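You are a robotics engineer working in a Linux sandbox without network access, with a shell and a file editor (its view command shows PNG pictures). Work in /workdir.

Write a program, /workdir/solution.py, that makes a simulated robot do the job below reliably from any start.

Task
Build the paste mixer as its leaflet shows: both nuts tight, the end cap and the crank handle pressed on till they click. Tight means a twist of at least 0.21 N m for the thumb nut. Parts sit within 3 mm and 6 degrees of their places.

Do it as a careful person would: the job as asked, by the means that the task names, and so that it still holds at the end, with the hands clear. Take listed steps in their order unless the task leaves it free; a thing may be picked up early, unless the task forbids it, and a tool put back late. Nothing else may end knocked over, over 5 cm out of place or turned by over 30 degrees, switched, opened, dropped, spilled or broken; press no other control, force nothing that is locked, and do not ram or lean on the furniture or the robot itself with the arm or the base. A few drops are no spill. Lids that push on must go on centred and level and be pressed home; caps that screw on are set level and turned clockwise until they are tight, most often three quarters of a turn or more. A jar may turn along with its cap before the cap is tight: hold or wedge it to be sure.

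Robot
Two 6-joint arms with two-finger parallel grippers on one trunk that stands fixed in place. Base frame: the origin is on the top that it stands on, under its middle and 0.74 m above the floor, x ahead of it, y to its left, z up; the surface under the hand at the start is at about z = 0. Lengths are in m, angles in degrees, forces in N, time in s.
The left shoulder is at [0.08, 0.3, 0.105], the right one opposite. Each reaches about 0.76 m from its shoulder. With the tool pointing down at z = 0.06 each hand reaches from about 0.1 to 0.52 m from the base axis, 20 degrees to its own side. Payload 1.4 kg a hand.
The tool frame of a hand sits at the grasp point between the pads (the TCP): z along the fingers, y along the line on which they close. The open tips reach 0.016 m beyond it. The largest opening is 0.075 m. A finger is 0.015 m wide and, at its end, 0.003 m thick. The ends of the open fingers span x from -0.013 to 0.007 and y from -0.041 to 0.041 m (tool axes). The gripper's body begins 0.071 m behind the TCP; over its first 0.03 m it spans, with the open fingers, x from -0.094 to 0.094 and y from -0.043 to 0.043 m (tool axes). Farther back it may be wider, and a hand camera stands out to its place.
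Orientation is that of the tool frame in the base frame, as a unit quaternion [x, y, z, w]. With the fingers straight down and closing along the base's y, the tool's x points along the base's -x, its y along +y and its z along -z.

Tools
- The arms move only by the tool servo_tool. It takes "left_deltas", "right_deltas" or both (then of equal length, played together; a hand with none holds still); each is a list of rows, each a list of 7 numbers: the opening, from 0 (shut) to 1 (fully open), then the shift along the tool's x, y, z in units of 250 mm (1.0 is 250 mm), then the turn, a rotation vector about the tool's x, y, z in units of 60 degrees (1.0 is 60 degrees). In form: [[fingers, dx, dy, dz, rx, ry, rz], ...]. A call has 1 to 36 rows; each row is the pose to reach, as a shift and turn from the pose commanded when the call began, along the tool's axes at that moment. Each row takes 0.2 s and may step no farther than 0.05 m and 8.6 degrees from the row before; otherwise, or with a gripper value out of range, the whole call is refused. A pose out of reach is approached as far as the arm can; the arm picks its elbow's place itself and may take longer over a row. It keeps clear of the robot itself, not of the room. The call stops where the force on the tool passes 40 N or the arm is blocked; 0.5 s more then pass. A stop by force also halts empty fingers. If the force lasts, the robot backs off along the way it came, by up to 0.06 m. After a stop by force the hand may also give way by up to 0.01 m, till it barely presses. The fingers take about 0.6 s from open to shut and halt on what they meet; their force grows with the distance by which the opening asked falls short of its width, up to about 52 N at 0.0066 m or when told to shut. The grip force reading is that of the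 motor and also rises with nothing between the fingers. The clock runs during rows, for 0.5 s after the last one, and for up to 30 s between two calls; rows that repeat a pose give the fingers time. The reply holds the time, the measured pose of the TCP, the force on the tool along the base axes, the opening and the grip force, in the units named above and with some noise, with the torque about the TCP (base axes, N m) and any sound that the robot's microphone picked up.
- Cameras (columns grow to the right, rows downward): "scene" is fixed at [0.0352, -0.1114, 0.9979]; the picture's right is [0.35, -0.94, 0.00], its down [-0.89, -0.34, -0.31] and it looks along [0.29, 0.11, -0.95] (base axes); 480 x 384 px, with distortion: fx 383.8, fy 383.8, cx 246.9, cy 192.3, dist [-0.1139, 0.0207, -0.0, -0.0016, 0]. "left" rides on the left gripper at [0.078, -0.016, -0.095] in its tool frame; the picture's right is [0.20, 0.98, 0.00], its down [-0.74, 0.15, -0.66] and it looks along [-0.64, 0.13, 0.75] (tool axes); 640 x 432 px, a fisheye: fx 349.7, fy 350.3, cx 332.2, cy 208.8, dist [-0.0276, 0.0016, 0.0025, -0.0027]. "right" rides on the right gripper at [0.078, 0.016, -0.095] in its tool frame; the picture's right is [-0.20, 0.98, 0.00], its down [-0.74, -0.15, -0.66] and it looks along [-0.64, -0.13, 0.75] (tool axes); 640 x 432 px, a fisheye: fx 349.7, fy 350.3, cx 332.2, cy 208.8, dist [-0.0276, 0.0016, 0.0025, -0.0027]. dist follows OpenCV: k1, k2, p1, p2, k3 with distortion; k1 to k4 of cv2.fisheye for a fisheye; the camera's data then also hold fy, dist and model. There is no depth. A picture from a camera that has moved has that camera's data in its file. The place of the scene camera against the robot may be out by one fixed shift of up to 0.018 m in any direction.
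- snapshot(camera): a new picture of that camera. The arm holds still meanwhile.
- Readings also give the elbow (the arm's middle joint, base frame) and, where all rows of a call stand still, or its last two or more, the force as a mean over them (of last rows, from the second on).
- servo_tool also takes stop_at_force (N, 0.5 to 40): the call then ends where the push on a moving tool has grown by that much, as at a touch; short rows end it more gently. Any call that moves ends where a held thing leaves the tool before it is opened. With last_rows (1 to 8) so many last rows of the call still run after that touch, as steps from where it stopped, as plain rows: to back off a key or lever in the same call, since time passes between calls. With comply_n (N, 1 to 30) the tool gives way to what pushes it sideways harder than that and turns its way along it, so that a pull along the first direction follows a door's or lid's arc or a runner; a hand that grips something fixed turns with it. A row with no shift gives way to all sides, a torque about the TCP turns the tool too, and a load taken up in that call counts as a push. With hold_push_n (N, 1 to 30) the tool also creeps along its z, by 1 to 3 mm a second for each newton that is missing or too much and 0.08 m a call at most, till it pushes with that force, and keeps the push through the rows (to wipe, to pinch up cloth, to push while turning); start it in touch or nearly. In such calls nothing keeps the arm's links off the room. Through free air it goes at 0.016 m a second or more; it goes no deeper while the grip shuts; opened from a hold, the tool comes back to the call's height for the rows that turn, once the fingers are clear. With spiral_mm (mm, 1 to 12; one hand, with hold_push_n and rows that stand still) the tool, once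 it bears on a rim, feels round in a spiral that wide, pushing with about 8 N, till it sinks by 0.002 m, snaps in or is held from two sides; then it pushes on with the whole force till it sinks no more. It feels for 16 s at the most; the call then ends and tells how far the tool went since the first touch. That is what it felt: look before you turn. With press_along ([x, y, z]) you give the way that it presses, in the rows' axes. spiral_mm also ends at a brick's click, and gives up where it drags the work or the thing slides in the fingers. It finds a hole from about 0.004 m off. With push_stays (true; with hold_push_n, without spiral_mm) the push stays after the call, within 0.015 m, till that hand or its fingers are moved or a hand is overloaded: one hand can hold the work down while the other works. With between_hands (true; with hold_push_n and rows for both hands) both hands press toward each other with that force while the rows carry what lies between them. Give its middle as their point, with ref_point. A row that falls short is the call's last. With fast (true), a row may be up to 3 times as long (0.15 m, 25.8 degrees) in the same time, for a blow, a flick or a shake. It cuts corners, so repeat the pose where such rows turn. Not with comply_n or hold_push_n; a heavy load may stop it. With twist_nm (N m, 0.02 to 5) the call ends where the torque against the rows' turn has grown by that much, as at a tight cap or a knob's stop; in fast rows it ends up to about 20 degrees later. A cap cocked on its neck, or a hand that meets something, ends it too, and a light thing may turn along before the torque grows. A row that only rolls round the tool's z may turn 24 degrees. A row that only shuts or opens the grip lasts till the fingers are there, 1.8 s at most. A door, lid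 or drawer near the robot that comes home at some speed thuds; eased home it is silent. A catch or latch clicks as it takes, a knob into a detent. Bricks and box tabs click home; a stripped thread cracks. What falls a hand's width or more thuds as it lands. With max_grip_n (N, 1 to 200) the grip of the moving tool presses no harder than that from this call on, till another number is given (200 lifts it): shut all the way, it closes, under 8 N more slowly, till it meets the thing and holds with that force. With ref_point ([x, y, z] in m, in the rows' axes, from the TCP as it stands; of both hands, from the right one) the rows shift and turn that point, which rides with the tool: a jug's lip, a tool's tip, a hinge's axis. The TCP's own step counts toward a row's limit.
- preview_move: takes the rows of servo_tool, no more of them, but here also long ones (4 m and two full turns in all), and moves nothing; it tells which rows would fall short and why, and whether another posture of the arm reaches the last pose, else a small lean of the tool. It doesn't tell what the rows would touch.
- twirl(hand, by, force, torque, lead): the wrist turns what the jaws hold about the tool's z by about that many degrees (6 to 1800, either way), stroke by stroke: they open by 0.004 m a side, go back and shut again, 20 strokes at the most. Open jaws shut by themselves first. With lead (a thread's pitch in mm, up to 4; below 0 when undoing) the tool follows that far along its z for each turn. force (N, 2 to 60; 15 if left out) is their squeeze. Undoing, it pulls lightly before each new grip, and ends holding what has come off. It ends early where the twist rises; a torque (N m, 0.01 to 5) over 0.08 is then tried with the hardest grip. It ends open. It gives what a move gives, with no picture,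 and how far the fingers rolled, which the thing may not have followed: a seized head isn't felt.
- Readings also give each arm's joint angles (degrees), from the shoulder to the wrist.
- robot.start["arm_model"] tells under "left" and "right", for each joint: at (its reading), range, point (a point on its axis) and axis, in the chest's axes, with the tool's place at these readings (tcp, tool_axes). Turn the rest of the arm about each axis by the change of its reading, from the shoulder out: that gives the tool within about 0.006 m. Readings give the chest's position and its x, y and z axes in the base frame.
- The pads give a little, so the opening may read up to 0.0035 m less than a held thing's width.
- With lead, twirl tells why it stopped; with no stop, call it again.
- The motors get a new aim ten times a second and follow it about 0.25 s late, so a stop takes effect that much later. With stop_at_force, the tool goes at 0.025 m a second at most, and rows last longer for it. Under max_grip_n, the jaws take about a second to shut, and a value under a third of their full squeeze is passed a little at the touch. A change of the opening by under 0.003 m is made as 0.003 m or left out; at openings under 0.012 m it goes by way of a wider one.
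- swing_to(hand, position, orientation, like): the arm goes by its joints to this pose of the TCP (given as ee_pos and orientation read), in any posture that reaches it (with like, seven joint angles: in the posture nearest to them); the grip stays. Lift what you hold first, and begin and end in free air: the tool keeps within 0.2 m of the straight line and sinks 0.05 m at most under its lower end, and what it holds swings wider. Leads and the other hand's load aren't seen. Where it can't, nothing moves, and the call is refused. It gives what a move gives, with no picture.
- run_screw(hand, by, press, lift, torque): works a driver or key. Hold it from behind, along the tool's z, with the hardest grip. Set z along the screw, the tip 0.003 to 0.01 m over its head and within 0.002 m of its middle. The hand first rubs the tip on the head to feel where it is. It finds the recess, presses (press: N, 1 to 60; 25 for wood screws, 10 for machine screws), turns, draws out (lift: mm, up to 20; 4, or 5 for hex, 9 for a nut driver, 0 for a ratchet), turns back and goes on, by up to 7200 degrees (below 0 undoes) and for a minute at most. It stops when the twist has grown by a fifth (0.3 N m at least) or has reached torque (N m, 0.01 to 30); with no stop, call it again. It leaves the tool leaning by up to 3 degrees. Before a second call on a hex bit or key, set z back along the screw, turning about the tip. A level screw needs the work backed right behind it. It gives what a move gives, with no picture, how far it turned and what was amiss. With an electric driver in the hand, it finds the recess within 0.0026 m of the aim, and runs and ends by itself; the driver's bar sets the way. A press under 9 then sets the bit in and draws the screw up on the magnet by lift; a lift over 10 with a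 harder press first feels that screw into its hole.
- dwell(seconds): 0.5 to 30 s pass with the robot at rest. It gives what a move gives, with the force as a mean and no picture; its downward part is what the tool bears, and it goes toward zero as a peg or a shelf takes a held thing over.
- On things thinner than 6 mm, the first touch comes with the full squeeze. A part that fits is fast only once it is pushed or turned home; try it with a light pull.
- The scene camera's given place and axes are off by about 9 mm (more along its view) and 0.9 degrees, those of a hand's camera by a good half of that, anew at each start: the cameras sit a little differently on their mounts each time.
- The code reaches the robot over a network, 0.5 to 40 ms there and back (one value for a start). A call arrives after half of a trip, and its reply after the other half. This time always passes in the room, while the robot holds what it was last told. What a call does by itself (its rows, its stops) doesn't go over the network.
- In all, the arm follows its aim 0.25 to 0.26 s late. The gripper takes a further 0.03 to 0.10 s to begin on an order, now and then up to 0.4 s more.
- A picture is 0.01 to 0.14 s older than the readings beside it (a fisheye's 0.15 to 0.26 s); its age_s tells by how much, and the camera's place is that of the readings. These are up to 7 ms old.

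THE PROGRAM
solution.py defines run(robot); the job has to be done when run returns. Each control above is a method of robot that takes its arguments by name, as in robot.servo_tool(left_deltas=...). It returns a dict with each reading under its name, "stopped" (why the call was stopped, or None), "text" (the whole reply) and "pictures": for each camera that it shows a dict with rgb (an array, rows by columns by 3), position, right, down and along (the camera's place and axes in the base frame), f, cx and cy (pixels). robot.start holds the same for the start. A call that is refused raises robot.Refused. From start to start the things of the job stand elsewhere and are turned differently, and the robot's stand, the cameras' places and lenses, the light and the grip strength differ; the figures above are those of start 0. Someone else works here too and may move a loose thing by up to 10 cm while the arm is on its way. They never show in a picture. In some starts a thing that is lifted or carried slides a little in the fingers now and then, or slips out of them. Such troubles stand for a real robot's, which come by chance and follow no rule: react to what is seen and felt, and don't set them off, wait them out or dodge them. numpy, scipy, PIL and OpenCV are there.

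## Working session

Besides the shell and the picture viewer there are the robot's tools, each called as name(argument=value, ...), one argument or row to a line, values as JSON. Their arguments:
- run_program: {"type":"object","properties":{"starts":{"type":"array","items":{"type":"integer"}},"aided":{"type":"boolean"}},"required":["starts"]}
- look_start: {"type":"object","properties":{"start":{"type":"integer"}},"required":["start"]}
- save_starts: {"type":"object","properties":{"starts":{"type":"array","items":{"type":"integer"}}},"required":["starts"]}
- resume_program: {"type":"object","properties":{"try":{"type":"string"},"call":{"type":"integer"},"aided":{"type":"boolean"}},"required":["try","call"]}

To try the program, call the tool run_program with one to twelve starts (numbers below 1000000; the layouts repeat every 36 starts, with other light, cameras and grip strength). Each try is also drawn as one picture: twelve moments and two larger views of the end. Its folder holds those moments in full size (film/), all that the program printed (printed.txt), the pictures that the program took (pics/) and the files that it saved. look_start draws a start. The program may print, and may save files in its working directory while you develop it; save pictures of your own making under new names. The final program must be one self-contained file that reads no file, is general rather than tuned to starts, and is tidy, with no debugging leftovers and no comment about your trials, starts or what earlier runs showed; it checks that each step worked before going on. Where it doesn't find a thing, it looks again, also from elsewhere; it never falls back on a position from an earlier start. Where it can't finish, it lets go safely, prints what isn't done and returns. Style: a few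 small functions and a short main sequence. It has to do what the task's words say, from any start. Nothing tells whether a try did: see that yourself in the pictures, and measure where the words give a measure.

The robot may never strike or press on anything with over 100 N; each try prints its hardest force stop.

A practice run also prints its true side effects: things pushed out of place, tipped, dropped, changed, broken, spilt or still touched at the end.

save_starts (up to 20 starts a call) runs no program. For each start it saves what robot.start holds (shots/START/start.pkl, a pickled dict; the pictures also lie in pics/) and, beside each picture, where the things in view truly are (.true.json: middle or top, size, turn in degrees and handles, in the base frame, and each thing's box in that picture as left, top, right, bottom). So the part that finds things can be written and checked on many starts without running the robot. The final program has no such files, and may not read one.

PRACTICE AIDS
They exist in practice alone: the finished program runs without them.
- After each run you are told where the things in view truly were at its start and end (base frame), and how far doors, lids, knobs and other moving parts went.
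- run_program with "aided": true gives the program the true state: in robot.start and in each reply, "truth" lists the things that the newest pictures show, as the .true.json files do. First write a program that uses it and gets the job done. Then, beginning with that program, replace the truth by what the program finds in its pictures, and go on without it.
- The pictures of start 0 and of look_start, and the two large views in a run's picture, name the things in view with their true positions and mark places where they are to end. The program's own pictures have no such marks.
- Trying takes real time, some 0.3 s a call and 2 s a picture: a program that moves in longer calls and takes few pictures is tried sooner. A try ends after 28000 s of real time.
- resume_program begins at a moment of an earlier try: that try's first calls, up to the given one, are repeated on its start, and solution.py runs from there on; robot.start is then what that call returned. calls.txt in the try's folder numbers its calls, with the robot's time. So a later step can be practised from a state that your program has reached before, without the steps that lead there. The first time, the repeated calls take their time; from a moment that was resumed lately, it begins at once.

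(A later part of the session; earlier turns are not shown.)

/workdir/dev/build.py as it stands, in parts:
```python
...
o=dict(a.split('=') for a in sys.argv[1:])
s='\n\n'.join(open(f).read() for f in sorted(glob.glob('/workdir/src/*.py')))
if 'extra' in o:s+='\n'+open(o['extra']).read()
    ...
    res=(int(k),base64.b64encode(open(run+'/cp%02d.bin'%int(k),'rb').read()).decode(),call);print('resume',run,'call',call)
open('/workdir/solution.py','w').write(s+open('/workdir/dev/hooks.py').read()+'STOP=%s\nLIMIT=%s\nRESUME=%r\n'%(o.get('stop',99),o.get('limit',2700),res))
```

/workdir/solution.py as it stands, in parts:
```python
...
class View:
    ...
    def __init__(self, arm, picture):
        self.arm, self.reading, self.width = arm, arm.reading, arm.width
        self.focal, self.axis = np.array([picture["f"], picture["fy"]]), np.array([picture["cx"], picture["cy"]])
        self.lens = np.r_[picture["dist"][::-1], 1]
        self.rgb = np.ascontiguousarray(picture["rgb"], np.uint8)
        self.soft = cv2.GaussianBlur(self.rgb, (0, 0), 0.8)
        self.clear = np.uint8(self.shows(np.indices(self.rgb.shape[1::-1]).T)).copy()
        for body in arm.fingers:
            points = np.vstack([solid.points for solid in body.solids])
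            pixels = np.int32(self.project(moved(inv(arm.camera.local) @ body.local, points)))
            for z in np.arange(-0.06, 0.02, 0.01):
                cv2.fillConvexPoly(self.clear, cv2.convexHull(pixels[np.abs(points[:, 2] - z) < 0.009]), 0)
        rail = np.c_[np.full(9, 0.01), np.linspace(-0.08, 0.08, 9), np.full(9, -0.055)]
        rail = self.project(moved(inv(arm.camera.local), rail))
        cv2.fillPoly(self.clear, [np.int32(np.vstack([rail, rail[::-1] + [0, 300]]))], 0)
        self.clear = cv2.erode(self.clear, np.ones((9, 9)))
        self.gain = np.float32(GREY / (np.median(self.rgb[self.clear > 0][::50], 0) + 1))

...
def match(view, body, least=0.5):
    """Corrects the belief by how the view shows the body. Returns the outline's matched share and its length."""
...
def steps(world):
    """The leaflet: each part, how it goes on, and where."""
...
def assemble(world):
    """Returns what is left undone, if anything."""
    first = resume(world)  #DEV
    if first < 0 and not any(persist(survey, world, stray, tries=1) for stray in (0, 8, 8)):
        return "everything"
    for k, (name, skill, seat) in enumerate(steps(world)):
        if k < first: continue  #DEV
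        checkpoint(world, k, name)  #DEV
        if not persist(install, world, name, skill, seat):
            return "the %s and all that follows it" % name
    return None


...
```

```bash
cd /workdir && cat src/65_plan.py src/70_look.py
```

```text
# ---------------------------------------------------------------- choosing grips

TIPS = np.array([[7.3, 0, 15.7], [-3.8, 0, 15.7], [-16, 0, 2]]) * MM
GRIPS = {"long sleeve": (20, 41), "short sleeve": (20, 17), "bush": (18, 8.4), "drive gear": (18, 33),
         "small gear": (20, 19.2), "nut": (29.5, 10.5), "cap": (18, 9.7), "beater": (13, 74), "handle": (29, 20),
         "crank": (22, 8.4), "deck": (54, 1), "cover": (44, 1), "bowl": (17, 47.5)}
ENDWAYS = {"beater": (57, 11.7), "handle": (15, -1)}
CRANK_PIN = np.array([THROW, 0, 22]) * MM


def pointing(place, azimuth, tilt):
    """Hand poses with the pads at a place; the fingers lean from straight down toward the azimuth."""
    return pose(place, turn(2, azimuth) @ turn(1, -tilt) @ np.diag([-1.0, 1, -1])) @ pose(-PAD)


def grips(part, T):
    """Ways to hold the part where it rests at T, as hand poses in the part's frame."""
    width, height = np.array(GRIPS[part.name]) * MM
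    tilts = np.radians(np.arange(-40, 61, 5) + RANDOM.uniform(-5, 5))[:, None]
    around = np.radians(np.arange(0, 360, 15) + RANDOM.uniform(0, 15))
    if lies(T):
        spot = T @ pose(CRANK_PIN if part.name == "crank" else height * UP)
        rolls = spot @ spin(np.radians([0, -20, 20])) @ inv(spot)
        hands = rolls[:, None, None] @ pointing(spot[:3, 3], heading(T[:3, 2]) + np.array([0, np.pi]), tilts)
    elif part.name == "bowl":
        rims = T @ spin(around) @ pose([0, 55.5 * MM, height], turn(0, -16 * DEG))
        hands = rims[:, None, None] @ pointing(0 * UP, np.array([0, np.pi]), tilts[6:15:2]) @ pose([6 * MM, 0, 11 * MM])
    elif part.name in ("deck", "cover"):
        places = [[x * MM, 0, height + z * MM] for x in range(-45, 46, 15) for z in (0, 6)]
        hands = T @ pointing(np.array(places)[:, None, None], np.array([0, np.pi]), tilts[2:19:2])
    elif part.name == "crank":
        places = [[x * MM, 0, height] for x in (4, 4, 14, 14)] + len(around) * [CRANK_PIN]
        hands = T @ pointing(np.array(places), np.r_[0, np.pi, 0, np.pi, around], tilts[2:19:2])
    else:
        hands = pointing(moved(T, height * UP)[0], around, tilts[2::2])
    hands = hands.reshape(-1, 4, 4)
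    pad = moved(hands, PAD)[:, 0, 2]
    tip = moved(hands, TIPS)[..., 2].min(1)
    roll = np.abs(hands[:, 2, 1]) * lies(T)
    lowest = moved(T, part.points)[:, 2].min()
    floor = lowest * (lowest > 13 * MM and part.name not in FRAMEWORK)
    held = inv(T) @ rise(np.maximum(pad - 7.2 * MM, floor + 1.2 * MM + roll * (width / 2 + 7 * MM)) - tip) @ hands
    if lies(T):
        balls = hand_balls(width)
        held = held[(part.solids[0].gap(moved(held, balls[:, :3])) > balls[:, 3] - MM).all(1)]
    if part.name in ENDWAYS:
        z, out = np.array(ENDWAYS[part.name]) * MM
        hands = pose([0, out, z], turn(0, -np.pi / 2)) @ pointing(0 * UP, np.array([0, np.pi]), 0)
        held = np.vstack([held, *(spin(around)[:, None] @ hands)])
    return held


def poorness(part, T, held):
    """How ill each grip suits fitting the part: askew, far from its middle, or with no sight of the mixer."""
    place, sight = moved(held, PAD)[:, 0], held[:, 2, :3] @ [-0.64, 0, 0.75]
    cost = (np.arccos(-held[:, 2, 2].clip(-1, 1)) / (45 * DEG)) ** 2 + 6 * np.maximum(sight + 0.3, 0)
    if lies(T):
        cost += 10 * np.abs((T @ held)[:, 2, 1]) + 10 * np.abs(held[:, 2, 1])
    if part.name in ("deck", "cover"):
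        cost += (place[:, 0] / (35 * MM)) ** 2 + place[:, 2] / (8 * MM)
    if part.name == "crank":
        cost += (place[:, 0] / (14 * MM)) ** 2
    return cost


def strain(arm, T, lifts):
    """How awkward it is for the arm to hold the hand at each pose and at the given heights above it."""
    q = arm.reading_for(rise(np.array(lifts))[:, None] @ T)
    spare = slack(q).min(0)
    cost = 0.5 * np.exp(-spare / (8 * DEG)) + ((q[0, :, 4:] / np.radians([60, 150])) ** 2).sum(1)
    return np.where(spare > DEG, cost + 8 * (spare < 4 * DEG) + np.exp(-fold(q).min(0) / (10 * MM)), np.inf)


def crowding(arm, T, width, ignore):
    """How close the hand comes to other things on its way down to each pose."""
    gap = arm.room(rise(np.array([3, 18, 38]) * MM)[:, None] @ T, width, (arm.other.hand, *arm.other.fingers, *ignore), False)
    cost = 3 * np.exp(-gap / (3.5 * MM)).sum(0) + 8 * (gap.min(0) < 2.5 * MM)
    for blocked in arm.blocked if len(T) else []:
        cost += 8 * np.exp(-np.sum((to_twist(inv(blocked) @ T) / spread(50, 25)) ** 2, 1))
    return np.where(gap.min(0) > -3 * MM, cost, np.inf)


def best_carry(arm, part, T, goals, lift, held=None, aside=0.0):
    """The cheapest way for an arm to take the part from T to one of the goals: cost, grip and goal."""
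    width, best = GRIPS[part.name][0] * MM, (np.inf, None, None)
    if held is None:
        held = grips(part, T)
        hands = T @ held @ pose([0, aside, 0])
        cost = poorness(part, T, held) + strain(arm, hands, [0, 40 * MM])
        cost[np.abs(aside * hands[:, 2, 1]) > 3 * MM] = np.inf
        good = np.argsort(cost)[:min(np.isfinite(cost).sum(), 200)]
        held, cost = held[good], cost[good] + crowding(arm, hands[good], width + 11 * MM + 2 * abs(aside), [part])
    else:
        held, cost = held[None], np.zeros(1)
    hands = (goals[:, None] @ held).reshape(-1, 4, 4)
    cost = np.tile(cost, len(goals)) + strain(arm, hands, [-10 * MM, lift + 10 * MM + part.sway])
    order = np.argsort(cost)[:min((cost < 60).sum(), 900)]
    while len(order) and cost[order[0]] + 5 < best[0]:
        batch, order = order[:60], order[60:]
        total = cost[batch] + crowding(arm, hands[batch], width + 7 * MM, [part])
        if total.min() < best[0]:
            goal, grip = divmod(batch[total.argmin()], len(held))
            best = total.min(), held[grip], goals[goal]
    return best


def resting_places(part, rests, count):
    """Poses for the part on bare table, well clear of everything else."""
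    world = part.world
    free = cv2.distanceTransform(np.uint8(world.bare & ~taken(world, [part])), cv2.DIST_L2, 5) * CELL
    cells = np.argwhere((free > 35 * MM) & (np.abs(MAP_X[:, None] - 0.32) < 0.18) & (np.abs(MAP_Y - 0.05) < 0.5))
    cells = cells[RANDOM.integers(len(cells), size=10 * count)]
    places = pose(np.c_[MAP_X[cells[:, 0]], MAP_Y[cells[:, 1]], 0 * cells[:, 0]], turn(2, RANDOM.uniform(0, 7, len(cells))))
    places = places @ np.array(rests)[RANDOM.integers(len(rests), size=len(places))]
    cells = np.int32((moved(places, part.points)[..., :2] - [MAP_X[0], MAP_Y[0]]) / CELL)
    return places[free[cells[..., 0], cells[..., 1]].min(1) > 22 * MM][:count]


def plan_carry(part, goals, lift):
    """Arm and grip for the next carry, how far aside the hand comes down, and the stop on the table if one is needed."""
    arms, T = part.world.arms, part.pose
    plans = [(*best_carry(arm, part, T, goals, lift)[:2], None, arm, 0.0) for arm in arms]
    rests = part.rests[:2] if lies(T) else part.rests[:1] if T[2, 2] > 0 else part.rests[1:2]
    for k, stop in enumerate(resting_places(part, rests, 200)):
        if min(plan[0] for plan in plans) < 5 + k / 6:
            break
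        aside = RANDOM.uniform(-1, 1) * min(32 - GRIPS[part.name][0] / 2, 24) * MM * (k > 10) * (k % 2)
        stops = stop @ spin(np.arange(8 if part.name in ROUND and not (lies(stop) and lies(T)) else 1) * np.pi / 4)
        first = min(((*best_carry(arm, part, T, stops, 30 * MM, None, aside), arm) for arm in arms), key=lambda plan: plan[0])
        if np.isfinite(first[0]):
            second = min(best_carry(arm, part, stop, goals, lift)[0] for arm in arms)
            plans.append((0.4 * first[0] + min(second, 30) + 2 + abs(aside) / (12 * MM), *first[1:], aside))
    cost, held, stop, arm, aside = min(plans, key=lambda plan: plan[0])
    note("plan", part.name, arm.side, "cost %.1f" % cost, "" if stop is None else "stop", len(plans), "tilt", None if held is None else round(np.arccos(-held[2, 2]) / DEG), "aside %.0f" % (aside / MM))  #DEV
    if not np.isfinite(cost):
        find(part)
        raise Setback("no grip reaches the " + part.name)
    return arm, held, aside, stop


def cheapest(world, hands, cost, task):
    """The arm and the hand pose that do a task at the least cost."""
    costs = np.array([cost(arm) for arm in world.arms])
    side, index = np.unravel_index(costs.argmin(), costs.shape)
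    note(task, world.arms[side].side, "cost %.1f" % costs.min(), "tilt", round(np.arccos(-hands[index, 2, 2]) / DEG))  #DEV
    if not np.isfinite(costs.min()):
        raise Setback("no hand can " + task)
    return world.arms[side], hands[index]


def plan_nudge(bowl, seat):
    """The arm and the hand pose with which the back of the shut fingers has best pushed the bowl to its seat."""
    rims = seat.pose @ spin(np.radians(np.arange(0, 360, 6))) @ pose([0, 60.3 * MM, 44 * MM])
    hands = rims[:, None, None] @ pointing(0 * UP, np.array([0, np.pi]), np.radians(np.arange(-20, 41, 15))[:, None])
    hands = hands[unit((rims - seat.pose)[:, :2, 3]) @ unit((bowl.pose - seat.pose)[:2, 3]) > 0.3].reshape(-1, 4, 4)
    aslant = norm(unit(moved(inv(seat.pose) @ hands, PAD)[:, 0, :2]) - unit(seat.offset(bowl)[:2]), axis=1)
    cost = lambda arm: strain(arm, hands, [0, 30 * MM]) + crowding(arm, hands, 0, [bowl]) + 10 * aslant**2
    return cheapest(bowl.world, hands, cost, "shift the bowl")


def plan_stroke(nut, seat):
    """The arm and the hand poses, about the upright nut, of the best clockwise stroke."""
    plans = []
    for arm in nut.world.arms:
        for tilt in range(0, 51, 5):
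            held = pointing(11.5 * MM * UP, np.radians(np.arange(360, -360, -10)), tilt * DEG)
            cost = strain(arm, seat.pose @ held, [0, 35 * MM]) + crowding(arm, seat.pose @ held, 46 * MM, [nut]) / 4
            cost[1:][np.abs(np.diff(arm.reading_for(seat.pose @ held)[:, 5])) > 1] = np.inf
            for count in range(5, 22, 2):
                means = np.lib.stride_tricks.sliding_window_view(cost, count).mean(1)
                plans.append((means.min() + (tilt / 30) ** 2 + 50 / count, arm, held[means.argmin():][:count:2]))
    cost, arm, held = min(plans, key=lambda plan: plan[0])
    note("stroke", arm.side, "cost %.1f" % cost, "tilt", round(np.arccos(-held[0, 2, 2]) / DEG), "degrees", 20 * len(held) - 20)  #DEV
    if not np.isfinite(cost):
        raise Setback("no hand can turn the nut")
    return arm, held


def plan_press(part):
    """The arm and the hand pose that best set the shut fingertips on top of the part."""
    top = moved(part.pose, part.size[2] * UP)[0]
    if part.name == "handle":
        top -= 4 * MM * part.parent.pose[:3, 0]
    hands = pointing(top, np.radians(np.arange(0, 360, 15)), np.radians(np.arange(10, 51, 5))[:, None]).reshape(-1, 4, 4)
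    hands[:, :3, 3] += top - moved(hands, TIPS[0])[:, 0]
    bend = lambda arm: np.array([norm(lead_for(q, 25 * UP)[3:]) for q in arm.reading_for(hands)]) / (6 * DEG)
    cost = lambda arm: strain(arm, hands, [-15 * MM, 25 * MM]) + crowding(arm, hands, 30 * MM, [part]) + bend(arm) ** 2
    return cheapest(part.world, hands, cost, "press the " + part.name)


def plan_pull(handle):
    """The arm and the hand pose that best grip the fitted handle, across the crank."""
    azimuths = heading(handle.parent.pose[:3, 0]) + np.radians(np.add.outer([0, 180], np.arange(-45, 46, 15))).ravel()
    hands = pointing(moved(handle.pose, 22 * MM * UP)[0], azimuths, np.radians(np.arange(-20, 61, 5))[:, None]).reshape(-1, 4, 4)
    askew = (hands[:, :3, 1] @ handle.parent.pose[:3, 0]) ** 2 + poorness(handle, handle.pose, inv(handle.pose) @ hands)
    cost = lambda arm: strain(arm, hands, [0, 40 * MM]) + crowding(arm, hands, 36 * MM, [handle]) + askew
    return cheapest(handle.world, hands, cost, "pull the handle")
# ---------------------------------------------------------------- looking

SWEEP = ([(yaw, -35, 108, 84, 0, 0) for yaw in (25, 0, -25, -50)]
         + [(yaw, -25, 100, 84, 25, -90) for yaw in (-25, 5, 35, 65, 95)]
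         + [(yaw, 12, 70, 80, -25, 90) for yaw in (20, 0, -20, -40, -60)]
         + [(yaw, -15, 95, 84, -20, 100) for yaw in (-65, -90)])


def sweep(arm, stray, earlier=()):
    """Pictures of the whole table from high above, but for those taken earlier. The arm strays by so many degrees."""
    views = []
    arm.other.park()
    arm.opening = 20 * MM
    for yaw, *others in SWEEP:
        goal = np.radians([yaw + RANDOM.uniform(-stray, stray), *others]) * arm.mirror
        fresh = all(view.arm is not arm or norm(view.reading - goal) > 10 * DEG for view in earlier)
        if fresh and arm.room(arm.pose_at(goal)) > 19 * MM:
            arm.travel(goal)
            views.append(arm.snap())
    arm.park()
    return views


def sight_fingers(arm):
    """Finds how the camera sits on the hand, from the fingers against the wall."""
    arm.follow([np.radians([0, 5, 70, 75, 0, 0]), np.radians([-10, -40, 90, 50, 0, 0]) * arm.mirror])
    for opening in (75, 50, 28):
        arm.glide(opening=opening * MM)
        view = arm.snap()
        shares = [match(view, finger)[0] for finger in arm.fingers]
        note("fingers", np.round(shares, 2))  #DEV
    arm.park()


def add_obstacle(world, solids, T=np.eye(4)):
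    obstacle = Body(world, "obstacle", solids, known=True)
    obstacle.local = T
    return obstacle


def landmark(body, views, doubt, near=None):
    """Finds a large thing that lies across in front of the robot."""
    world, before = body.world, body.world.saved()
    across = [T @ spin(np.pi * (T[1, 0] > 0)) for T in guesses(body, views, near) if abs(T[0, 0]) < 0.6][:3]
    best = 0.6, before
    for T in (T @ pose([slide * doubt * MM, 0, 0]) for slide in (0, -2, 2, -4, 4) for T in across):
        if best[0] < 0.8:
            world.restore(before)
            lay(body, T, doubt, 5)
            shares = [match(view, body)[0] for view in best_views(body, views, 20)]
            note(body.name, np.round(shares, 2))  #DEV
            best = max(best, (np.median(shares[:8] or 0), world.saved()), key=lambda outcome: outcome[0])
    world.restore(best[1])
    world.now()
    if best[1] is before:
        raise Setback("the %s is nowhere to be seen" % body.name)


def side_wall(views, nearest):
    """How far to the left the dark line runs where table and wall meet."""
    strip = cv2.GaussianBlur(top_view(views, 0)[np.abs(MAP_X - 0.35) < 0.2, :, 0], (0, 0), 2)
    profile = np.median(cv2.erode(strip, np.ones((1, 5))), 0)
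    return max(nearest, MAP_Y[np.where(np.abs(MAP_Y - nearest - 0.1) < 0.1, profile, np.inf).argmin()])


def map_clutter(world, views):
    """Notes whatever else of wood or copper stands about."""
    plan = top_view(views, 12 * MM)
    known = np.uint8(taken(world))
    brown = np.uint8(likeness(plan[..., 1:], (tone(WOOD) - tone(GREY))[1:]) > 0.75) & ~known
    fringe = cv2.dilate(known, np.ones((9, 9)))
    tall = cv2.morphologyEx(brown, cv2.MORPH_OPEN, np.ones((13, 13)))
    for mask, height in ((tall, 100), (brown & ~cv2.dilate(tall, np.ones((9, 9))), 12)):
        for contour in cv2.findContours(mask, cv2.RETR_EXTERNAL, cv2.CHAIN_APPROX_SIMPLE)[0]:
            if np.ptp(contour, axis=0).max() * CELL > 45 * MM and not fringe[contour[..., 1], contour[..., 0]].all():
                add_obstacle(world, [Solid(GLOSS, [0, height], (contour[:, 0, ::-1] * CELL + [MAP_X[0], MAP_Y[0]]) / MM)])


def survey(world, stray):
    """Calibrates both arms on the mixer's base, then finds the walls and the parts."""
    base, leaflet = world.all("base")[0], world.all("leaflet")[0]
    base.known = False
    for arm in world.arms:
        sight_fingers(arm)
    views = [view for arm in world.arms for view in sweep(arm, stray)]
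    landmark(base, views, 15)
    base.fitted = True
    landmark(leaflet, views, 30, base.centre + [0.3, 0, 0])
    left = side_wall(views, leaflet.centre[1] + 0.5)
    world.wall.local[1, 3], world.area = left - 0.01, (MAP_Y < left - 0.03) & (MAP_Y > left - 1.13)
    add_obstacle(world, WALL, pose([leaflet.centre[0] + 0.1, 0, 0]))
    world.now()
    views += sweep(world.arms[0], 0, views)
    twins = world.all("cap") + world.all("bush")
    for body in world.bodies:
        if not body.known and body not in twins:
            locate(body, views)
    tell_apart(twins, views)
    map_clutter(world, views)
    world.bare = world.area & ~plot(world.all("deck") + world.all("cover"))
    world.now()


def look(arm):
    """Takes a picture and matches the mixer, which may have been nudged. Returns the matched share."""
    mixer, view = arm.world.framework, arm.snap()
    in_sight = sum(Outline(view, body).length for body in mixer) > 200
    jolts = {mixer[0]: spread([2, 2, 0], [0, 0, 1]), arm.hand: spread([2, 2, 1], 0.6)}
    share = track(view, mixer, jolts, enough=0.5 * in_sight)
    return share if in_sight else 1.0


def viewpoints(arm, place, distance, steepest=10, flattest=60):
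    """Joint angles from which the camera has a free sight of a place, the nearest first."""
    count = 3000
    T = pointing(0 * UP, RANDOM.uniform(-np.pi, np.pi, count), RANDOM.uniform(-35, 45, count) * DEG)
    T = T @ spin(RANDOM.uniform(-50, 50, count) * DEG, 0)
    eye, spot = np.moveaxis(moved(T @ arm.camera.local, np.array([0 * UP, distance * unit(np.array([0, -0.27, 1]))])), 1, 0)
    T[:, :3, 3] += place - spot
    q, slope = arm.reading_for(T), np.arccos((eye - spot)[:, 2] / distance) / DEG
    good = np.flatnonzero((slack(q) > 3 * DEG) & (fold(q) > 0) & (slope > steepest) & (slope < flattest))[:150]
    good = good[arm.room(T[good]) > 15 * MM]
    good = good[np.argsort(norm(q[good] - arm.reading, axis=1))]
    return q[good], (place + eye - spot)[good]


def views_of(arm, place, distance, count, ignore=(), **slopes):
    """Pictures of a place from different sides."""
    views, (options, eyes) = [], viewpoints(arm, place, distance, **slopes)
    while len(views) < count and len(options):
        apart = 0.0
        if backdrop(arm.world, eyes[0], 0.9 * place + 0.1 * eyes[:1], (arm.hand, *arm.fingers, *ignore))[0][0]:
            arm.other.park()
            arm.travel(options[0])
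            views.append(arm.snap())
            apart = 0.5 * distance
        others = norm(eyes - eyes[0], axis=1) > apart
        options, eyes = options[others], eyes[others]
    return views


def view_from_above(body):
    arm = body.world.nearest_arm(body.centre)
    for distance, viewer in ((0.2, arm), (0.25, arm), (0.25, arm.other), (0.28, arm)):
        for view in views_of(viewer, body.centre, distance, 1, arm.world.bodies, steepest=0, flattest=10):
            return view
    raise Setback("no camera gets above the " + body.name)


def find_mixer(arm):
    base = arm.world.all("base")[0]
    views = views_of(arm, base.centre * [1, 1, 0], 0.36, 4, arm.world.bodies, flattest=45)
    landmark(base, views, 15, base.centre)


def look_for(part, place, distance):
    """Searches for the part round a place or, given none, all over the table."""
    if place is None:
        views = [view for arm in part.world.arms for view in sweep(arm, 8)]
    else:
        arm = part.world.nearest_arm(place)
        arm.other.park()
        views = views_of(arm, place, distance, 3, [part], steepest=20 if part.known else 10, flattest=45)
    if views:
        locate(part, views, place)
        part.world.now()
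    return part.known


def look_closer(part):
    """Tells whether closer looks agree on where the part is."""
    for _ in range(3):
        before = part.centre
        if not look_for(part, before, 0.19) or norm(part.centre - before) < 7 * MM:
            return part.known
    part.known = False
    return False


def find(part):
    """Looks for a part that is not where it was thought: near that place, behind the stand, on the mixer, all over."""
    world, before = part.world, part.centre
    places = [before * [1, 1, 0] + 20 * MM * UP] if norm(before[:2]) > 50 * MM else []
    places += [stand.centre + [0.07, 0, 0] for stand in world.all("stand") if stand.known]
    places += [base.centre * [1, 1, 2] for base in world.all("base") if part.handled]
    part.known = part.fitted = False
    if not any(look_for(part, place, 0.26) and (not part.handled or look_closer(part)) for place in places + [None]):
        raise Setback("the %s is nowhere to be seen" % part.name)
    part.trusted = norm(part.centre - before) < 6 * MM
```

```bash
cd /workdir && cat src/80_skills.py; cat dev/hooks.py
```

```text
# ---------------------------------------------------------------- handling

TIGHT = 0.33
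TWISTS = {"small gear": [0, -5, 5, -12, 12, -21, 21, -31, 31, -41, 41], "crank": [0, -3, 3, -7, 7, -14, 14, -22, 22]}


class Seat:
    """Where a part belongs on another one (mm), how far it slides down to there, and how many turns of it fit."""

    def __init__(self, parent, x, z, depth, ways=24, phase=0):
        self.parent, self.depth, self.ways, self.part = parent, depth * MM, ways, None
        self.local, self.clicks = pose([x * MM, 0, z * MM], turn(2, phase * DEG)), parent.world.clicks

    @property
    def pose(self):
        return self.parent.pose @ self.local

    @property
    def clicked(self):
        return self.parent.world.clicks > self.clicks

    def turns(self, ways=None):
        return self.pose @ spin(np.linspace(0, 2 * np.pi, ways or self.ways, endpoint=False))

    def offset(self, part):
        return (inv(self.pose) @ part.pose)[:3, 3]

    def hand(self, part, height, twist=0.0):
        """The hand's pose that holds the part so high above the seat."""
        return self.pose @ rise(height) @ spin(twist) @ inv(part.local)


def approach(arm, part, held, opening):
    """Brings the open fingers round the part, looking at it on the way down. Returns the grip."""
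    arm.other.park()
    arm.opening = opening
    arm.travel(arm.reading_for(rise(40 * MM) @ part.pose @ held))
    for height, doubt, least in ((35 * MM, 3, 0.4), (12 * MM, 1, 0.2)):
        arm.glide(rise(height) @ part.pose @ held)
        arm.expect_at(rise(height) @ part.pose @ held)
        look(arm)
        part.loosen(spread([doubt, doubt, 0], [0, 0, doubt * (part.name not in ROUND or lies(part.pose))]), pose(part.centre))
        share = match(arm.view, part, 0.4)[0]
        note("  seen %.2f" % share)  #DEV
        if share < least and not part.trusted:
            arm.lift(40 * MM - height)
            find(part)
            raise Setback("the %s was not where it had been seen" % part.name)
        if part.name in GEARS:
            T = part.pose @ held
            sight_square(arm.view, part)
            held = inv(part.pose) @ T
    arm.settle(rise(2 * MM) @ part.pose @ held, 1.0 * MM)
    arm.glide(part.pose @ held)
    arm.expect_at(part.pose @ held)
    look(arm)
    match(arm.view, part)
    return held


def grasp(arm, part):
    part.attach(arm.hand)
    arm.load, part.handled, part.fitted, part.trusted = part, True, False, False
    arm.glide(opening=0, max_grip_n=200)


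def pick(arm, part, held, aside):
    """Grips the part, which the pads draw to their middle, and lifts it."""
    width, shift = GRIPS[part.name][0] * MM, pose([0, aside, 0])
    held = approach(arm, part, held @ shift, width + 11 * MM + 2 * abs(aside)) @ inv(shift)
    part.local = part.local @ held @ shift @ inv(held)
    arm.way_back = part.pose, inv(held)
    grasp(arm, part)
    note("gripped", part.name, "width %.1f" % (arm.width / MM), "off", show(inv(held) @ inv(part.local))[:3], err(part))  #DEV
    if arm.width > width + 5 * MM:
        let_go(arm)
        find(part)
        raise Setback("the fingers met something wider than the " + part.name)
    part.loosen(spread([1, 3, 1], [2, 2, 2]) * (1 + abs(aside) / (15 * MM)), arm.pads)
    part.tie(arm.hand, arm.hand.pose @ inv(held), spread([99, 0.5, 99], [3, 99, 9]), arm.pads)
    if part.name == "bowl":
        part.local = inv(held)
    arm.lift(40 * MM)
    check_load(arm)


def check_load(arm):
    """Checks that the part is still in the fingers and looks how. Returns how well the mixer matched."""
    part = arm.load
    before = part.local  #DEV
    mixer = look(arm)
    if arm.empty:
        raise Setback("the %s is not in the fingers" % part.name)
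    part.loosen(spread(0.2, 0.4), arm.pads)
    share = 1 if part.name == "bowl" else track(arm.view, [part], {part: spread([3, 0.3, 3], [1, 8, 1])}, arm.pads)
    note("  held %.2f" % share, show(pose(-PAD) @ part.local @ inv(before) @ pose(PAD)), "w %.1f mixer %.2f" % (arm.width / MM, mixer), err(part))  #DEV
    if share < (0.1 if part.name == "small gear" else 0.3) or arm.width > (GRIPS[part.name][0] + 3) * MM:
        raise Setback("the %s sits badly in the fingers" % part.name)
    return mixer


def sight_seat(arm, seat):
    """Looks at the held part and at what it goes on."""
    if check_load(arm) < 0.25:
        find_mixer(arm)
        raise Setback("the mixer was not where it had been seen")
    if seat.parent.name not in FRAMEWORK:
        seat.parent.loosen(spread([0.3, 0.3, 0], 0.3))
        track(arm.view, [seat.parent], {seat.parent: spread([1.5, 1.5, 0.3], [2, 2, 4 * (seat.parent.name not in ROUND)])})
        note("  parent %.2f" % match(arm.view, seat.parent, 9)[0], show(seat.parent.local), err(seat.parent))  #DEV


def line_up(arm, part, seat):
    """Brings the held part just above the mouth of its seat."""
    if part.name == "beater":
        edgewise = arm.width > 8.4 * MM
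        part.recast(part.pose @ spin(wrapped(heading(part.local[1]) + edgewise * np.pi / 4, np.pi / 2)))
    cost, _, goal = best_carry(arm, part, None, seat.turns(), seat.depth, inv(part.local))
    if cost > 10 and part.name in ROUND:
        goal = best_carry(arm, part, None, seat.turns(120), seat.depth, inv(part.local))[2]
    if goal is None:
        raise Setback("the %s cannot reach its place in this grip" % part.name)
    seat.local = inv(seat.parent.pose) @ goal
    for clearance in (10 * MM, 20 * MM):
        arm.travel(arm.reading_for(seat.hand(part, seat.depth + clearance + part.sway)))
        for height, within in ((6 * MM + part.sway, 1.2 * MM), (3 * MM, 0.6 * MM)):
            arm.glide(seat.hand(part, seat.depth + height))
            sight_seat(arm, seat)
            arm.settle(seat.hand(part, seat.depth + height), within)
        note("  lined up", seat.offset(part) / MM)  #DEV
        if norm(seat.offset(part)[:2]) < 8 * MM:
            return
        arm.lift(25 * MM)
    raise Setback("something keeps the %s from its place" % part.name)


def sink(arm, part, seat, twist):
    """Lowers the held part till it bears on something, and returns its height above the seat."""
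    while True:
        goal = max(seat.offset(part)[2] - 8 * MM, -6 * MM)
        arm.glide(seat.hand(part, goal, twist), pace=3.5 * MM)
        height = seat.offset(part)[2]
        if height - goal > 5.5 * MM or height < 0 or arm.empty:
            note("  sunk", seat.offset(part) / MM, "twist %.0f" % (twist / DEG), arm.reply[arm.side + "_force"], err(part))  #DEV
            return height


def rub(arm, part, seat, twist):
    """Slides the held part to and fro on what it bears on, from corner to corner, till it drops."""
    start, force = seat.offset(part), 1.2
    T = seat.hand(part, start[2] - MM, twist)
    for angle in np.radians([45, 233, 37, 135, 323, 127, 280, 80, 190, 0]):
        arm.glide(arm.leaning(T, seat.pose[:3, :3] @ turn(2, angle) @ [force, 0, -2]), pace=4 * MM)
        note("   rub", show(inv(seat.pose) @ part.pose))  #DEV
        shift = seat.offset(part) - start
        if shift[2] < -2 * MM:
            return True
        force = min(force * (1.25 if norm(shift) < 3 * MM else 0.8), 2.5)
    return False


def ease_down(arm, part, seat, floor):
    """Lowers the held part onto its seat; where it catches, it is rubbed about, then lifted and tried afresh."""
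    low_catch = part.name in ("cover", "beater")
    for tries, twist in enumerate(np.radians(TWISTS.get(part.name, [0, 0, 0, 0]))):
        if tries:
            height = seat.offset(part)[2]
            above = max(height, seat.depth * (height > seat.depth - 6 * MM)) + 3.5 * MM
            T = seat.hand(part, above, twist)
            if slack(arm.reading_for(T)) < 0 or arm.room(T, laden=False) < -MM:
                continue
            arm.lead = np.zeros(6)
            arm.lift(above - height + MM)
            part.loosen(spread([1, 0.2, 1], [1, 3, 1]), arm.pads)
            sight_seat(arm, seat)
            arm.settle(seat.hand(part, above, twist), 0.8 * MM)
        while sink(arm, part, seat, twist) > floor + min(2.5 + tries, 4 if low_catch else 6) * MM and not arm.empty:
            if not rub(arm, part, seat, twist):
                break
        else:
            return
    raise Setback("the %s does not go down" % part.name)


def let_go(arm):
    part = arm.load
    arm.lead = np.zeros(6)
    arm.glide(arm.hand.pose)
    part.attach(arm.world)
    arm.load = None
    arm.lift(35 * MM, opening=max(GRIPS[part.name][0] * MM, arm.width) + 7 * MM)


def set_down(arm, T):
    """Puts the held part on the table."""
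    part = arm.load
    arm.travel(arm.reading_for(rise(30 * MM) @ T @ inv(part.local)))
    for height in range(12, -7, -3):
        arm.glide(rise(height * MM) @ T @ inv(part.local))
        if (part.pose - T)[2, 3] > (height + 4) * MM:
            break
    let_go(arm)
    lay(part, T, 3, 5)
    match(arm.snap(), part)


def put_aside(arm, part):
    """Puts the held part on a free spot, or failing that back where it was taken."""
    for rest in RESTS[part.name]:
        rolls = rest @ spin(np.arange(12 if lies(rest) else 1) * np.pi / 6)
        stop = best_carry(arm, part, None, resting_places(part, rolls, 400), 30 * MM, inv(part.local))[2]
        if stop is not None:
            return set_down(arm, stop)
    source, part.local = arm.way_back
    set_down(arm, source)


def fetch(part, seat):
    """Picks the part up in a grip that reaches its seat, by way of the table if need be. Returns the arm."""
    for _ in range(4):
        arm, held, aside, stop = plan_carry(part, seat.turns(), seat.depth)
        pick(arm, part, held, aside)
        if stop is None:
            return arm
        set_down(arm, stop)
    raise Setback("the %s cannot be brought to its place" % part.name)


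def insert(part, seat, floor=0.0):
    """Slides the part onto its seat. Returns the arm, its fingers still shut."""
    arm = fetch(part, seat)
    try:
        line_up(arm, part, seat)
        ease_down(arm, part, seat, floor)
    except Setback:
        dropped_onto_seat = arm.empty and norm(seat.offset(part)[:2]) < 5 * MM
        if not dropped_onto_seat:
            raise
    return arm


def confirm(arm, part, seat, floor=0.0):
    """Looks whether the part sits on its seat, or so high above it at most."""
    part.attach(seat.parent)
    part.local = rise(min(floor - seat.offset(part)[2], 0)) @ part.local
    part.loosen(spread(0.5, 0.5))
    jolt = spread([1.5, 1.5, 3], [2, 2, 4 * (part.name not in ROUND)])
    look(arm)
    share = track(arm.view, [part], {part: jolt})
    if share < 0.45:
        views = views_of(arm, pivot(part, part.pose)[:3, 3], 0.24, 3, [part])
        share = np.mean([track(view, [part], {part: 2 * jolt}) for view in views] or 0)
        arm.world.now()
    elif part.name in SQUARES:
        sight_square(arm.view, part)
    note("FITTED", part.name, "%.2f" % share, show(inv(seat.pose) @ part.pose), err(part))  #DEV
    if share < 0.35 and not part.fitted:
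        find(part)
        raise Setback("the %s has not stayed in its place" % part.name)
    if norm(seat.offset(part)) > floor + 8 * MM:
        raise Setback("the %s is not quite home" % part.name)
    if floor == 0:
        part.loosen(spread([0, 0, 0.5], [0.5, 0.5, 0]))
        part.tie(seat.parent, seat.pose, spread([0.6, 0.6, 0.2], [0.3, 0.3, 99]))
    part.fitted = True


def fit(part, seat, floor=0.0):
    arm = insert(part, seat, floor)
    let_go(arm)
    confirm(arm, part, seat, floor)


def nudge(bowl, seat):
    """Pushes the bowl's rim in small steps, till the fingers are where the rim belongs."""
    arm, T = plan_nudge(bowl, seat)
    out, aim = unit((moved(T, PAD)[0] - seat.pose[:3, 3]) * [1, 1, 0]), norm(seat.offset(bowl)) + MM
    beside = pose((aim + 7 * MM) * out) @ T
    arm.other.park()
    arm.opening = 0
    arm.travel(arm.reading_for(rise(25 * MM) @ beside))
    arm.settle(beside, 1.5 * MM)
    look(arm)
    while aim > -12 * MM:
        arm.glide(pose(aim * out) @ T, pace=2 * MM)
        short = (arm.pads - T @ pose(PAD))[:3, 3] @ out
        note("   push %.1f %.1f" % (aim / MM, short / MM))  #DEV
        if short < 0.3 * MM:
            break
        aim -= np.clip(0.7 * short, 0.6 * MM, 2 * MM)
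    arm.glide(beside, rise(25 * MM) @ beside)
    arm.glide(opening=30 * MM)


def centre_bowl(bowl, seat, within=2.2 * MM):
    """The ring leaves the bowl too much play, so it is checked from above and nudged till it is in the middle."""
    for tries in range(8):
        sight_rim(view_from_above(bowl), bowl, seat)
        note("   RIM", seat.offset(bowl) / MM, err(bowl))  #DEV
        if norm(seat.offset(bowl)) < max(within, (1.2 + tries / 6) * MM):
            return
        nudge(bowl, seat)
    raise Setback("the bowl does not come to rest in the middle")


def fit_bowl(bowl, seat):
    arm = fetch(bowl, seat)
    line_up(arm, bowl, seat)
    arm.settle(seat.hand(bowl, 1.5 * MM), 0.5 * MM)
    let_go(arm)
    confirm(arm, bowl, seat)
    centre_bowl(bowl, seat, 1.3 * MM)


def fit_crank(crank, seat):
    """Leaves the crank over the post, which bears it when the handle is pressed on. It droops within its play."""
    arm = insert(crank, seat)
    angle = heading((inv(crank.pose) @ crank.world.all("base")[0].pose)[:3, 0])
    arm.glide(rise(MM) @ crank.pose @ spin(angle) @ inv(crank.local))
    seat.parent.local = seat.parent.local @ spin(heading((inv(seat.pose) @ crank.pose)[:3, 0]))
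    let_go(arm)
    confirm(arm, crank, seat)
    for body in (seat.parent, crank):
        body.local = body.local @ spin(2 * DEG, 1)
    crank.loosen(spread([0.6, 0.6, 0.2], [1, 1.5, 2]))


def spin_down(arm, nut, seat, held):
    """Spins the nut down in a grip that slips once it bears. Returns the twist that reads while it runs free."""
    drags = []
    for count in range(170 // (len(held) - 1)):
        stroke = seat.pose @ rise(np.clip(seat.offset(nut)[2], 0, 8 * MM)) @ held
        if count % 4 == 0:
            arm.settle(stroke[0], 1.5 * MM)
            look(arm)
            nut.loosen(spread([0.2, 0.2, 2], 0))
            match(arm.view, nut)
        arm.glide(*stroke[1:], opening=0, max_grip_n=30, fast=True)
        drags.append(arm.reply[arm.side + "_moment"][2])
        arm.glide(*stroke[-2::-1], opening=44 * MM, fast=True)
        if drags[-1] > min(np.median(drags), 0.1) + 0.15 and seat.offset(nut)[2] < 4.5 * MM:
            break
    note("  drags", drags, seat.offset(nut) / MM, err(nut))  #DEV
    return min(np.percentile(drags, 30), 0.12)


def tighten(arm, seat, held, free):
    """Turns the nut on slowly in a firm grip. Tells whether its twist has become enough."""
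    for _ in range(12):
        arm.glide(seat.pose @ held, opening=44 * MM)
        twists = [free]
        for angle in np.radians(np.arange(4, 41, 4)):
            arm.glide(seat.pose @ spin(-angle) @ held, opening=0, max_grip_n=200)
            twists.append(arm.reply[arm.side + "_moment"][2])
            note("  tighten %.2f" % twists[-1], (inverse(arm.aim) - arm.reading)[3:] / DEG, [t["yaw"] for t in D.truth if t["name"] == "thumb nut"])  #DEV
            if np.mean(twists[-2:]) - free > TIGHT:
                return True
    return False


def screw_on(nut, seat):
    if not nut.fitted:
        fit(nut, seat, 9 * MM)
    arm, held = plan_stroke(nut, seat)
    arm.other.park()
    arm.opening = 44 * MM
    arm.travel(arm.reading_for(seat.pose @ rise(35 * MM) @ held[0]))
    tight = tighten(arm, seat, held[len(held) // 2 - 1], spin_down(arm, nut, seat, held))
    arm.glide(arm.hand.pose, rise(35 * MM) @ arm.hand.pose, opening=44 * MM)
    if not tight:
        raise Setback("the nut does not get tight")
    confirm(arm, nut, seat)


def bear_down(arm, seat):
    """Presses straight down, harder and harder, till something clicks or the hand slips."""
    T = arm.hand.pose
    for force in range(3, 40, 3):
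        sunk = np.clip((arm.hand.pose - T)[2, 3], -10 * MM, 0)
        stopped = arm.glide(arm.leaning(rise(sunk) @ T, -force * UP), pace=4 * MM)
        shift = (arm.hand.pose - T)[:3, 3]
        note("  press", force, shift / MM, arm.reply[arm.side + "_force"], [(t["centre"][2], t["yaw"], t["tilt"]) for t in D.truth if t["name"] in ("crank arm", "crank handle", "end cap")])  #DEV
        if stopped or seat.clicked or norm(shift * [2, 2, 1]) > 20 * MM:
            break
    arm.glide(arm.hand.pose)


def press_on(part, seat):
    """Starts the part on its pin, then presses it home with the shut fingers."""
    if not part.fitted:
        fit(part, seat, 3 * MM)
    if not seat.clicked:
        arm, T = plan_press(part)
        arm.other.park()
        arm.travel(arm.reading_for(rise(20 * MM) @ T))
        arm.glide(rise(8 * MM) @ T, opening=0)
        arm.settle(rise(4 * MM) @ T, 0.8 * MM)
        arm.glide(T)
        bear_down(arm, seat)
        arm.glide(rise(20 * MM) @ T)
        arm.glide(opening=30 * MM)
        part.fitted = seat.clicked
        confirm(arm, part, seat, 3 * MM)
        if not seat.clicked:
            arm.blocked.append(T)
            raise Setback("the %s has not clicked" % part.name)


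def level_crank(handle, seat):
    """Pressing the handle on wedges the crank askew within its play. A light pull sets it level again."""
    arm, T = plan_pull(handle)
    handle.trusted = True
    approach(arm, handle, inv(handle.pose) @ T, 36 * MM)
    hub = seat.parent.pose
    arm.glide(opening=0, max_grip_n=15)
    tilts("before")  #DEV
    arm.glide(hub @ spin(-7 * DEG, 1) @ inv(hub) @ arm.hand.pose, pace=2 * MM)
    tilts("pulled")  #DEV
    arm.lift(35 * MM, opening=36 * MM)
    seat.parent.loosen(spread([1, 1, 0.3], [1, 2, 8]))
    handle.tie(seat.parent, seat.pose, spread(0.5, [9, 9, 99]))
    confirm(arm, handle, seat)


# ---- dev hooks
import pickle, time, base64, zlib, io, traceback
np.set_printoptions(precision=1, suppress=True, linewidth=200, legacy='1.25')
class D: f=None; calls=0; t=0; shots=[]; world=None; truth={}; t0=time.time(); robot=None
def show(T): return to_twist(T)*np.r_[[1e3]*3,[1/DEG]*3]
def note(*a):
    if D.f is None: D.f=open('out.txt','w')
    print('[%d]'%D.calls,' '.join(' '.join(str(x) for x in a).split()),file=D.f,flush=True)
class Spy:
    def __init__(s,r): s.r=r; s.start=r.start; s.Refused=r.Refused
    def __getattr__(s,name):
        def call(**kw):
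            o=getattr(s.r,name)(**kw); D.calls+=1; D.t=o.get('t',D.t)
            ex=[(k,v) for k,v in o.items() if 'reach' in k or 'sound' in k or 'heard' in k or 'micro' in k]
            if 'click' in o.get('text','') or 'thud' in o.get('text','') or 'crack' in o.get('text',''): ex=ex or o['text'][-200:]
            if o.get('stopped') or ex: note('  !!',name,str(o.get('stopped'))[:110],ex or '')
            if time.time()-D.t0>LIMIT: note('LIMIT'); raise KeyboardInterrupt
            if o.get('truth'):
                D.truth=o['truth'];ts={t['name']:t for t in D.truth}
                if 'mixer base' in ts and 'mixer bowl' in ts:
                    b,c=ts['mixer base'],ts['mixer bowl'];v=np.r_[(np.array(c['centre'])-b['centre'])[:2]/MM,c['yaw']/2,np.array(b['centre'][:2])/MM]
                    if norm(v[:2])<9 and c['centre'][2]<.042 and np.abs(v-getattr(D,'bowl',0)).max()>.9: D.bowl=v;note('  BOWL',v[:2],c['yaw'],v[3:],b['yaw'],b['tilt'])
            return o
        return call
class Pk(pickle.Pickler):
    def persistent_id(s,o):
        if isinstance(o,Spy): return 'robot'
        if isinstance(o,type) and globals().get(o.__name__) is o and o.__name__!='Rotation': return 'class '+o.__name__
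        if isinstance(o,View): return 'none'
        if isinstance(o,list):
            for k,v in SHAPES.items():
                if o is v: return 'shape '+k
class Upk(pickle.Unpickler):
    def persistent_load(s,p):
        return D.robot if p=='robot' else None if p=='none' else SHAPES[p[6:]] if p[:5]=='shape' else globals()[p[6:]]
_sinit=Solid.__init__
Solid.__getstate__=lambda s:s.args
_SC={}
def _sset(s,st):
    key=pickle.dumps(st)
    if key not in _SC: _sinit(s,*st[0],**st[1]); _SC[key]=vars(s)
    vars(s).update(_SC[key])
Solid.__setstate__=_sset
def dumps(w): b=io.BytesIO(); Pk(b).dump(w); return zlib.compress(b.getvalue(),1)
def loads(b):
    w=Upk(io.BytesIO(zlib.decompress(b))).load()
    for a in w.arms: vars(a).setdefault('blocked',[])
    for a in w.bodies: vars(a).setdefault('trusted',False); vars(a).setdefault('handled',False); vars(a).setdefault('sway',0.06*max(a.size[0]-.1,0))
    return w
def checkpoint(world,k,name):
    note('=== STEP',k,name,'t %.0f real %.0f cpu %.0f'%(D.t,time.time()-D.t0,time.process_time()))
    open('cp%02d.bin'%k,'wb').write(dumps(world))
    if k>=STOP: raise KeyboardInterrupt
def resume(world):
    if not RESUME: return -1
    w=loads(base64.b64decode(RESUME[1])); vars(world).update(vars(w)); world.world=world
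    for f in world.frames:
        f.world=world
        if f.parent is w: f.parent=world
    for a in world.arms:
        a.world=world
        if a.side+'_ee_pos' in D.robot.start: a.read(D.robot.start)
    D.calls=RESUME[2]
    return RESUME[0]
_vi=View.__init__
def _vinit(s,arm,picture):
    _vi(s,arm,picture); s.call=D.calls
    if D.robot: D.shots.append((D.calls,arm.side,{k:v for k,v in picture.items() if k!='rgb'},dumps(arm.world)))
View.__init__=_vinit
_run=run
def run(robot):
    D.robot=Spy(robot); D.t0=time.time()
    try: _run(D.robot); tilts('end')
    except KeyboardInterrupt: pass
    except Exception: note(traceback.format_exc()); raise
    finally:
        note('END t %.0f real %.0f cpu %.0f'%(D.t,time.time()-D.t0,time.process_time())); pickle.dump(D.shots,open('shots.pkl','wb')); pickle.dump(D.plays,open('plays.pkl','wb'))
NAMES={'mixer base':'base','mixer bowl':'bowl','gear deck':'deck','gear cover':'cover','crank arm':'crank','thumb nut':'nut','crank handle':'handle','end cap':'cap'}
def err(part):
    """belief minus truth, in the mixer base's axes"""
    if not D.truth: return ''
    base=part.world.all('base')[0]
    for t in D.truth:
        if t['name'] in('mixer base','base'): D.base=pose([*t['centre'][:2],0],turn(2,(t['yaw']%180-180)*DEG))
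    c=[t for t in D.truth if NAMES.get(t['name'],t['name'])==part.name]
    if not c or not hasattr(D,'base'): return '| -'
    me=moved(inv(base.pose),part.centre)[0];d=lambda t:me-moved(inv(D.base),np.array(t['centre']))[0]
    t=min(c,key=lambda t:norm(d(t)));R=(inv(base.pose)@part.pose)[:3,:3]
    s='| err %s tilt %.0f/%d'%(d(t)/MM,np.arccos(min(R[2,2],1))/DEG,t['tilt'])
    if part.name not in ROUND or part.name=='beater': s+=' dyaw %.0f'%(wrapped(heading(R[:,0])-t['yaw']*DEG+heading(D.base[:3,0]),np.pi/2)/DEG)
    return s
def tilts(label,names=('drive gear','crank','cap','handle','bowl')):
    if not D.truth: return
    old=D.truth;D.robot.snapshot(camera='scene');ts={NAMES.get(t['name'],t['name']):t for t in D.truth};D.truth=old
    if 'base' in ts: D.base=pose([*ts['base']['centre'][:2],0],turn(2,(ts['base']['yaw']%180-180)*DEG))
    note('TILTS',label,*['%s %s %d;'%(n,moved(inv(D.base),np.array(t['centre']))[0]/MM,t['tilt']) for n,t in ts.items() if n in names and (t['centre'][2]>.03) or n in GRIPS and 2<t['tilt']<45])
D.plays=[]
_play=Arm.play
def _p(s,path,**o):
    r=_play(s,path,**o);D.plays.append((D.calls,s.side,inverse(s.aim),s.reading,np.r_[s.reply[s.side+'_force'],s.reply[s.side+'_moment']],r,s.reply['text']));return r
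Arm.play=_p
_inst=install
def install(world,name,skill,seat):
    if RESUME and not seat.part and all(b.fitted for b in world.all(name)): seat.part=world.all(name)[0]
    _inst(world,name,skill,seat)
```

```bash
cd /workdir && cat > dev/final.py <<'E'
import glob,re,ast,builtins
parts=[]
for f in sorted(glob.glob('/workdir/src/*.py')):
    parts.append(''.join(l for l in open(f) if '#DEV' not in l).strip('\n')+'\n')
s='\n\n'.join(parts)
def rep(a,b):
    global s
    assert s.count(a)==1,a
    s=s.replace(a,b)
rep('if first < 0 and not any','if not any')
rep('for k, (name, skill, seat) in enumerate(steps(world)):','for name, skill, seat in steps(world):')
rep('        shares = [match(view, finger)[0] for finger in arm.fingers]\n','        for body in arm.fingers:\n            match(view, body)\n')
open('/workdir/solution.py','w').write(s)
t=ast.parse(s)
stored={n.id for n in ast.walk(t) if isinstance(n,ast.Name) and isinstance(n.ctx,ast.Store)}|{n.name for n in ast.walk(t) if isinstance(n,(ast.FunctionDef,ast.ClassDef))}|{n.arg for n in ast.walk(t) if isinstance(n,ast.arg)}|{(n.asname or n.name) for n in ast.walk(t) if isinstance(n,ast.alias)}|{n.name for n in ast.walk(t) if isinstance(n,ast.ExceptHandler)}
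loaded={n.id for n in ast.walk(t) if isinstance(n,ast.Name) and isinstance(n.ctx,ast.Load)}
attrs={n.attr for n in ast.walk(t) if isinstance(n,ast.Attribute) and isinstance(n.ctx,ast.Load)}
sattrs={n.attr for n in ast.walk(t) if isinstance(n,ast.Attribute) and isinstance(n.ctx,ast.Store)}
print('undefined',loaded-stored-set(dir(builtins)))
print('unused',stored-loaded-attrs)
print('attrs never read',sattrs-attrs)
print(len(s.splitlines()),'lines; longest',max(map(len,s.splitlines())))
print(re.findall(r'.*\b(?:note|truth|DEV|open\(|pickle|tilts\(|checkpoint|resume)\b.*',s))
E
python3 dev/final.py; python3 -m pyflakes solution.py 2>&1 | head; grep -n "self\.good\|self\.out\b\|self\.swell\|\.swell\|\.good" solution.py; python3 -c "
import solution" && echo ok
```

```text
undefined set()
unused {None, '_'}
attrs never read {'body', 'out', 'swell'}
2034 lines; longest 129
[]
python3.13: No module named pyflakes
663:                self.swell = swell @ out
665:        self.good, self.out = found & (np.abs(out) < 1.0), out
666:        return self.lengths @ self.good / self.length
ok
```

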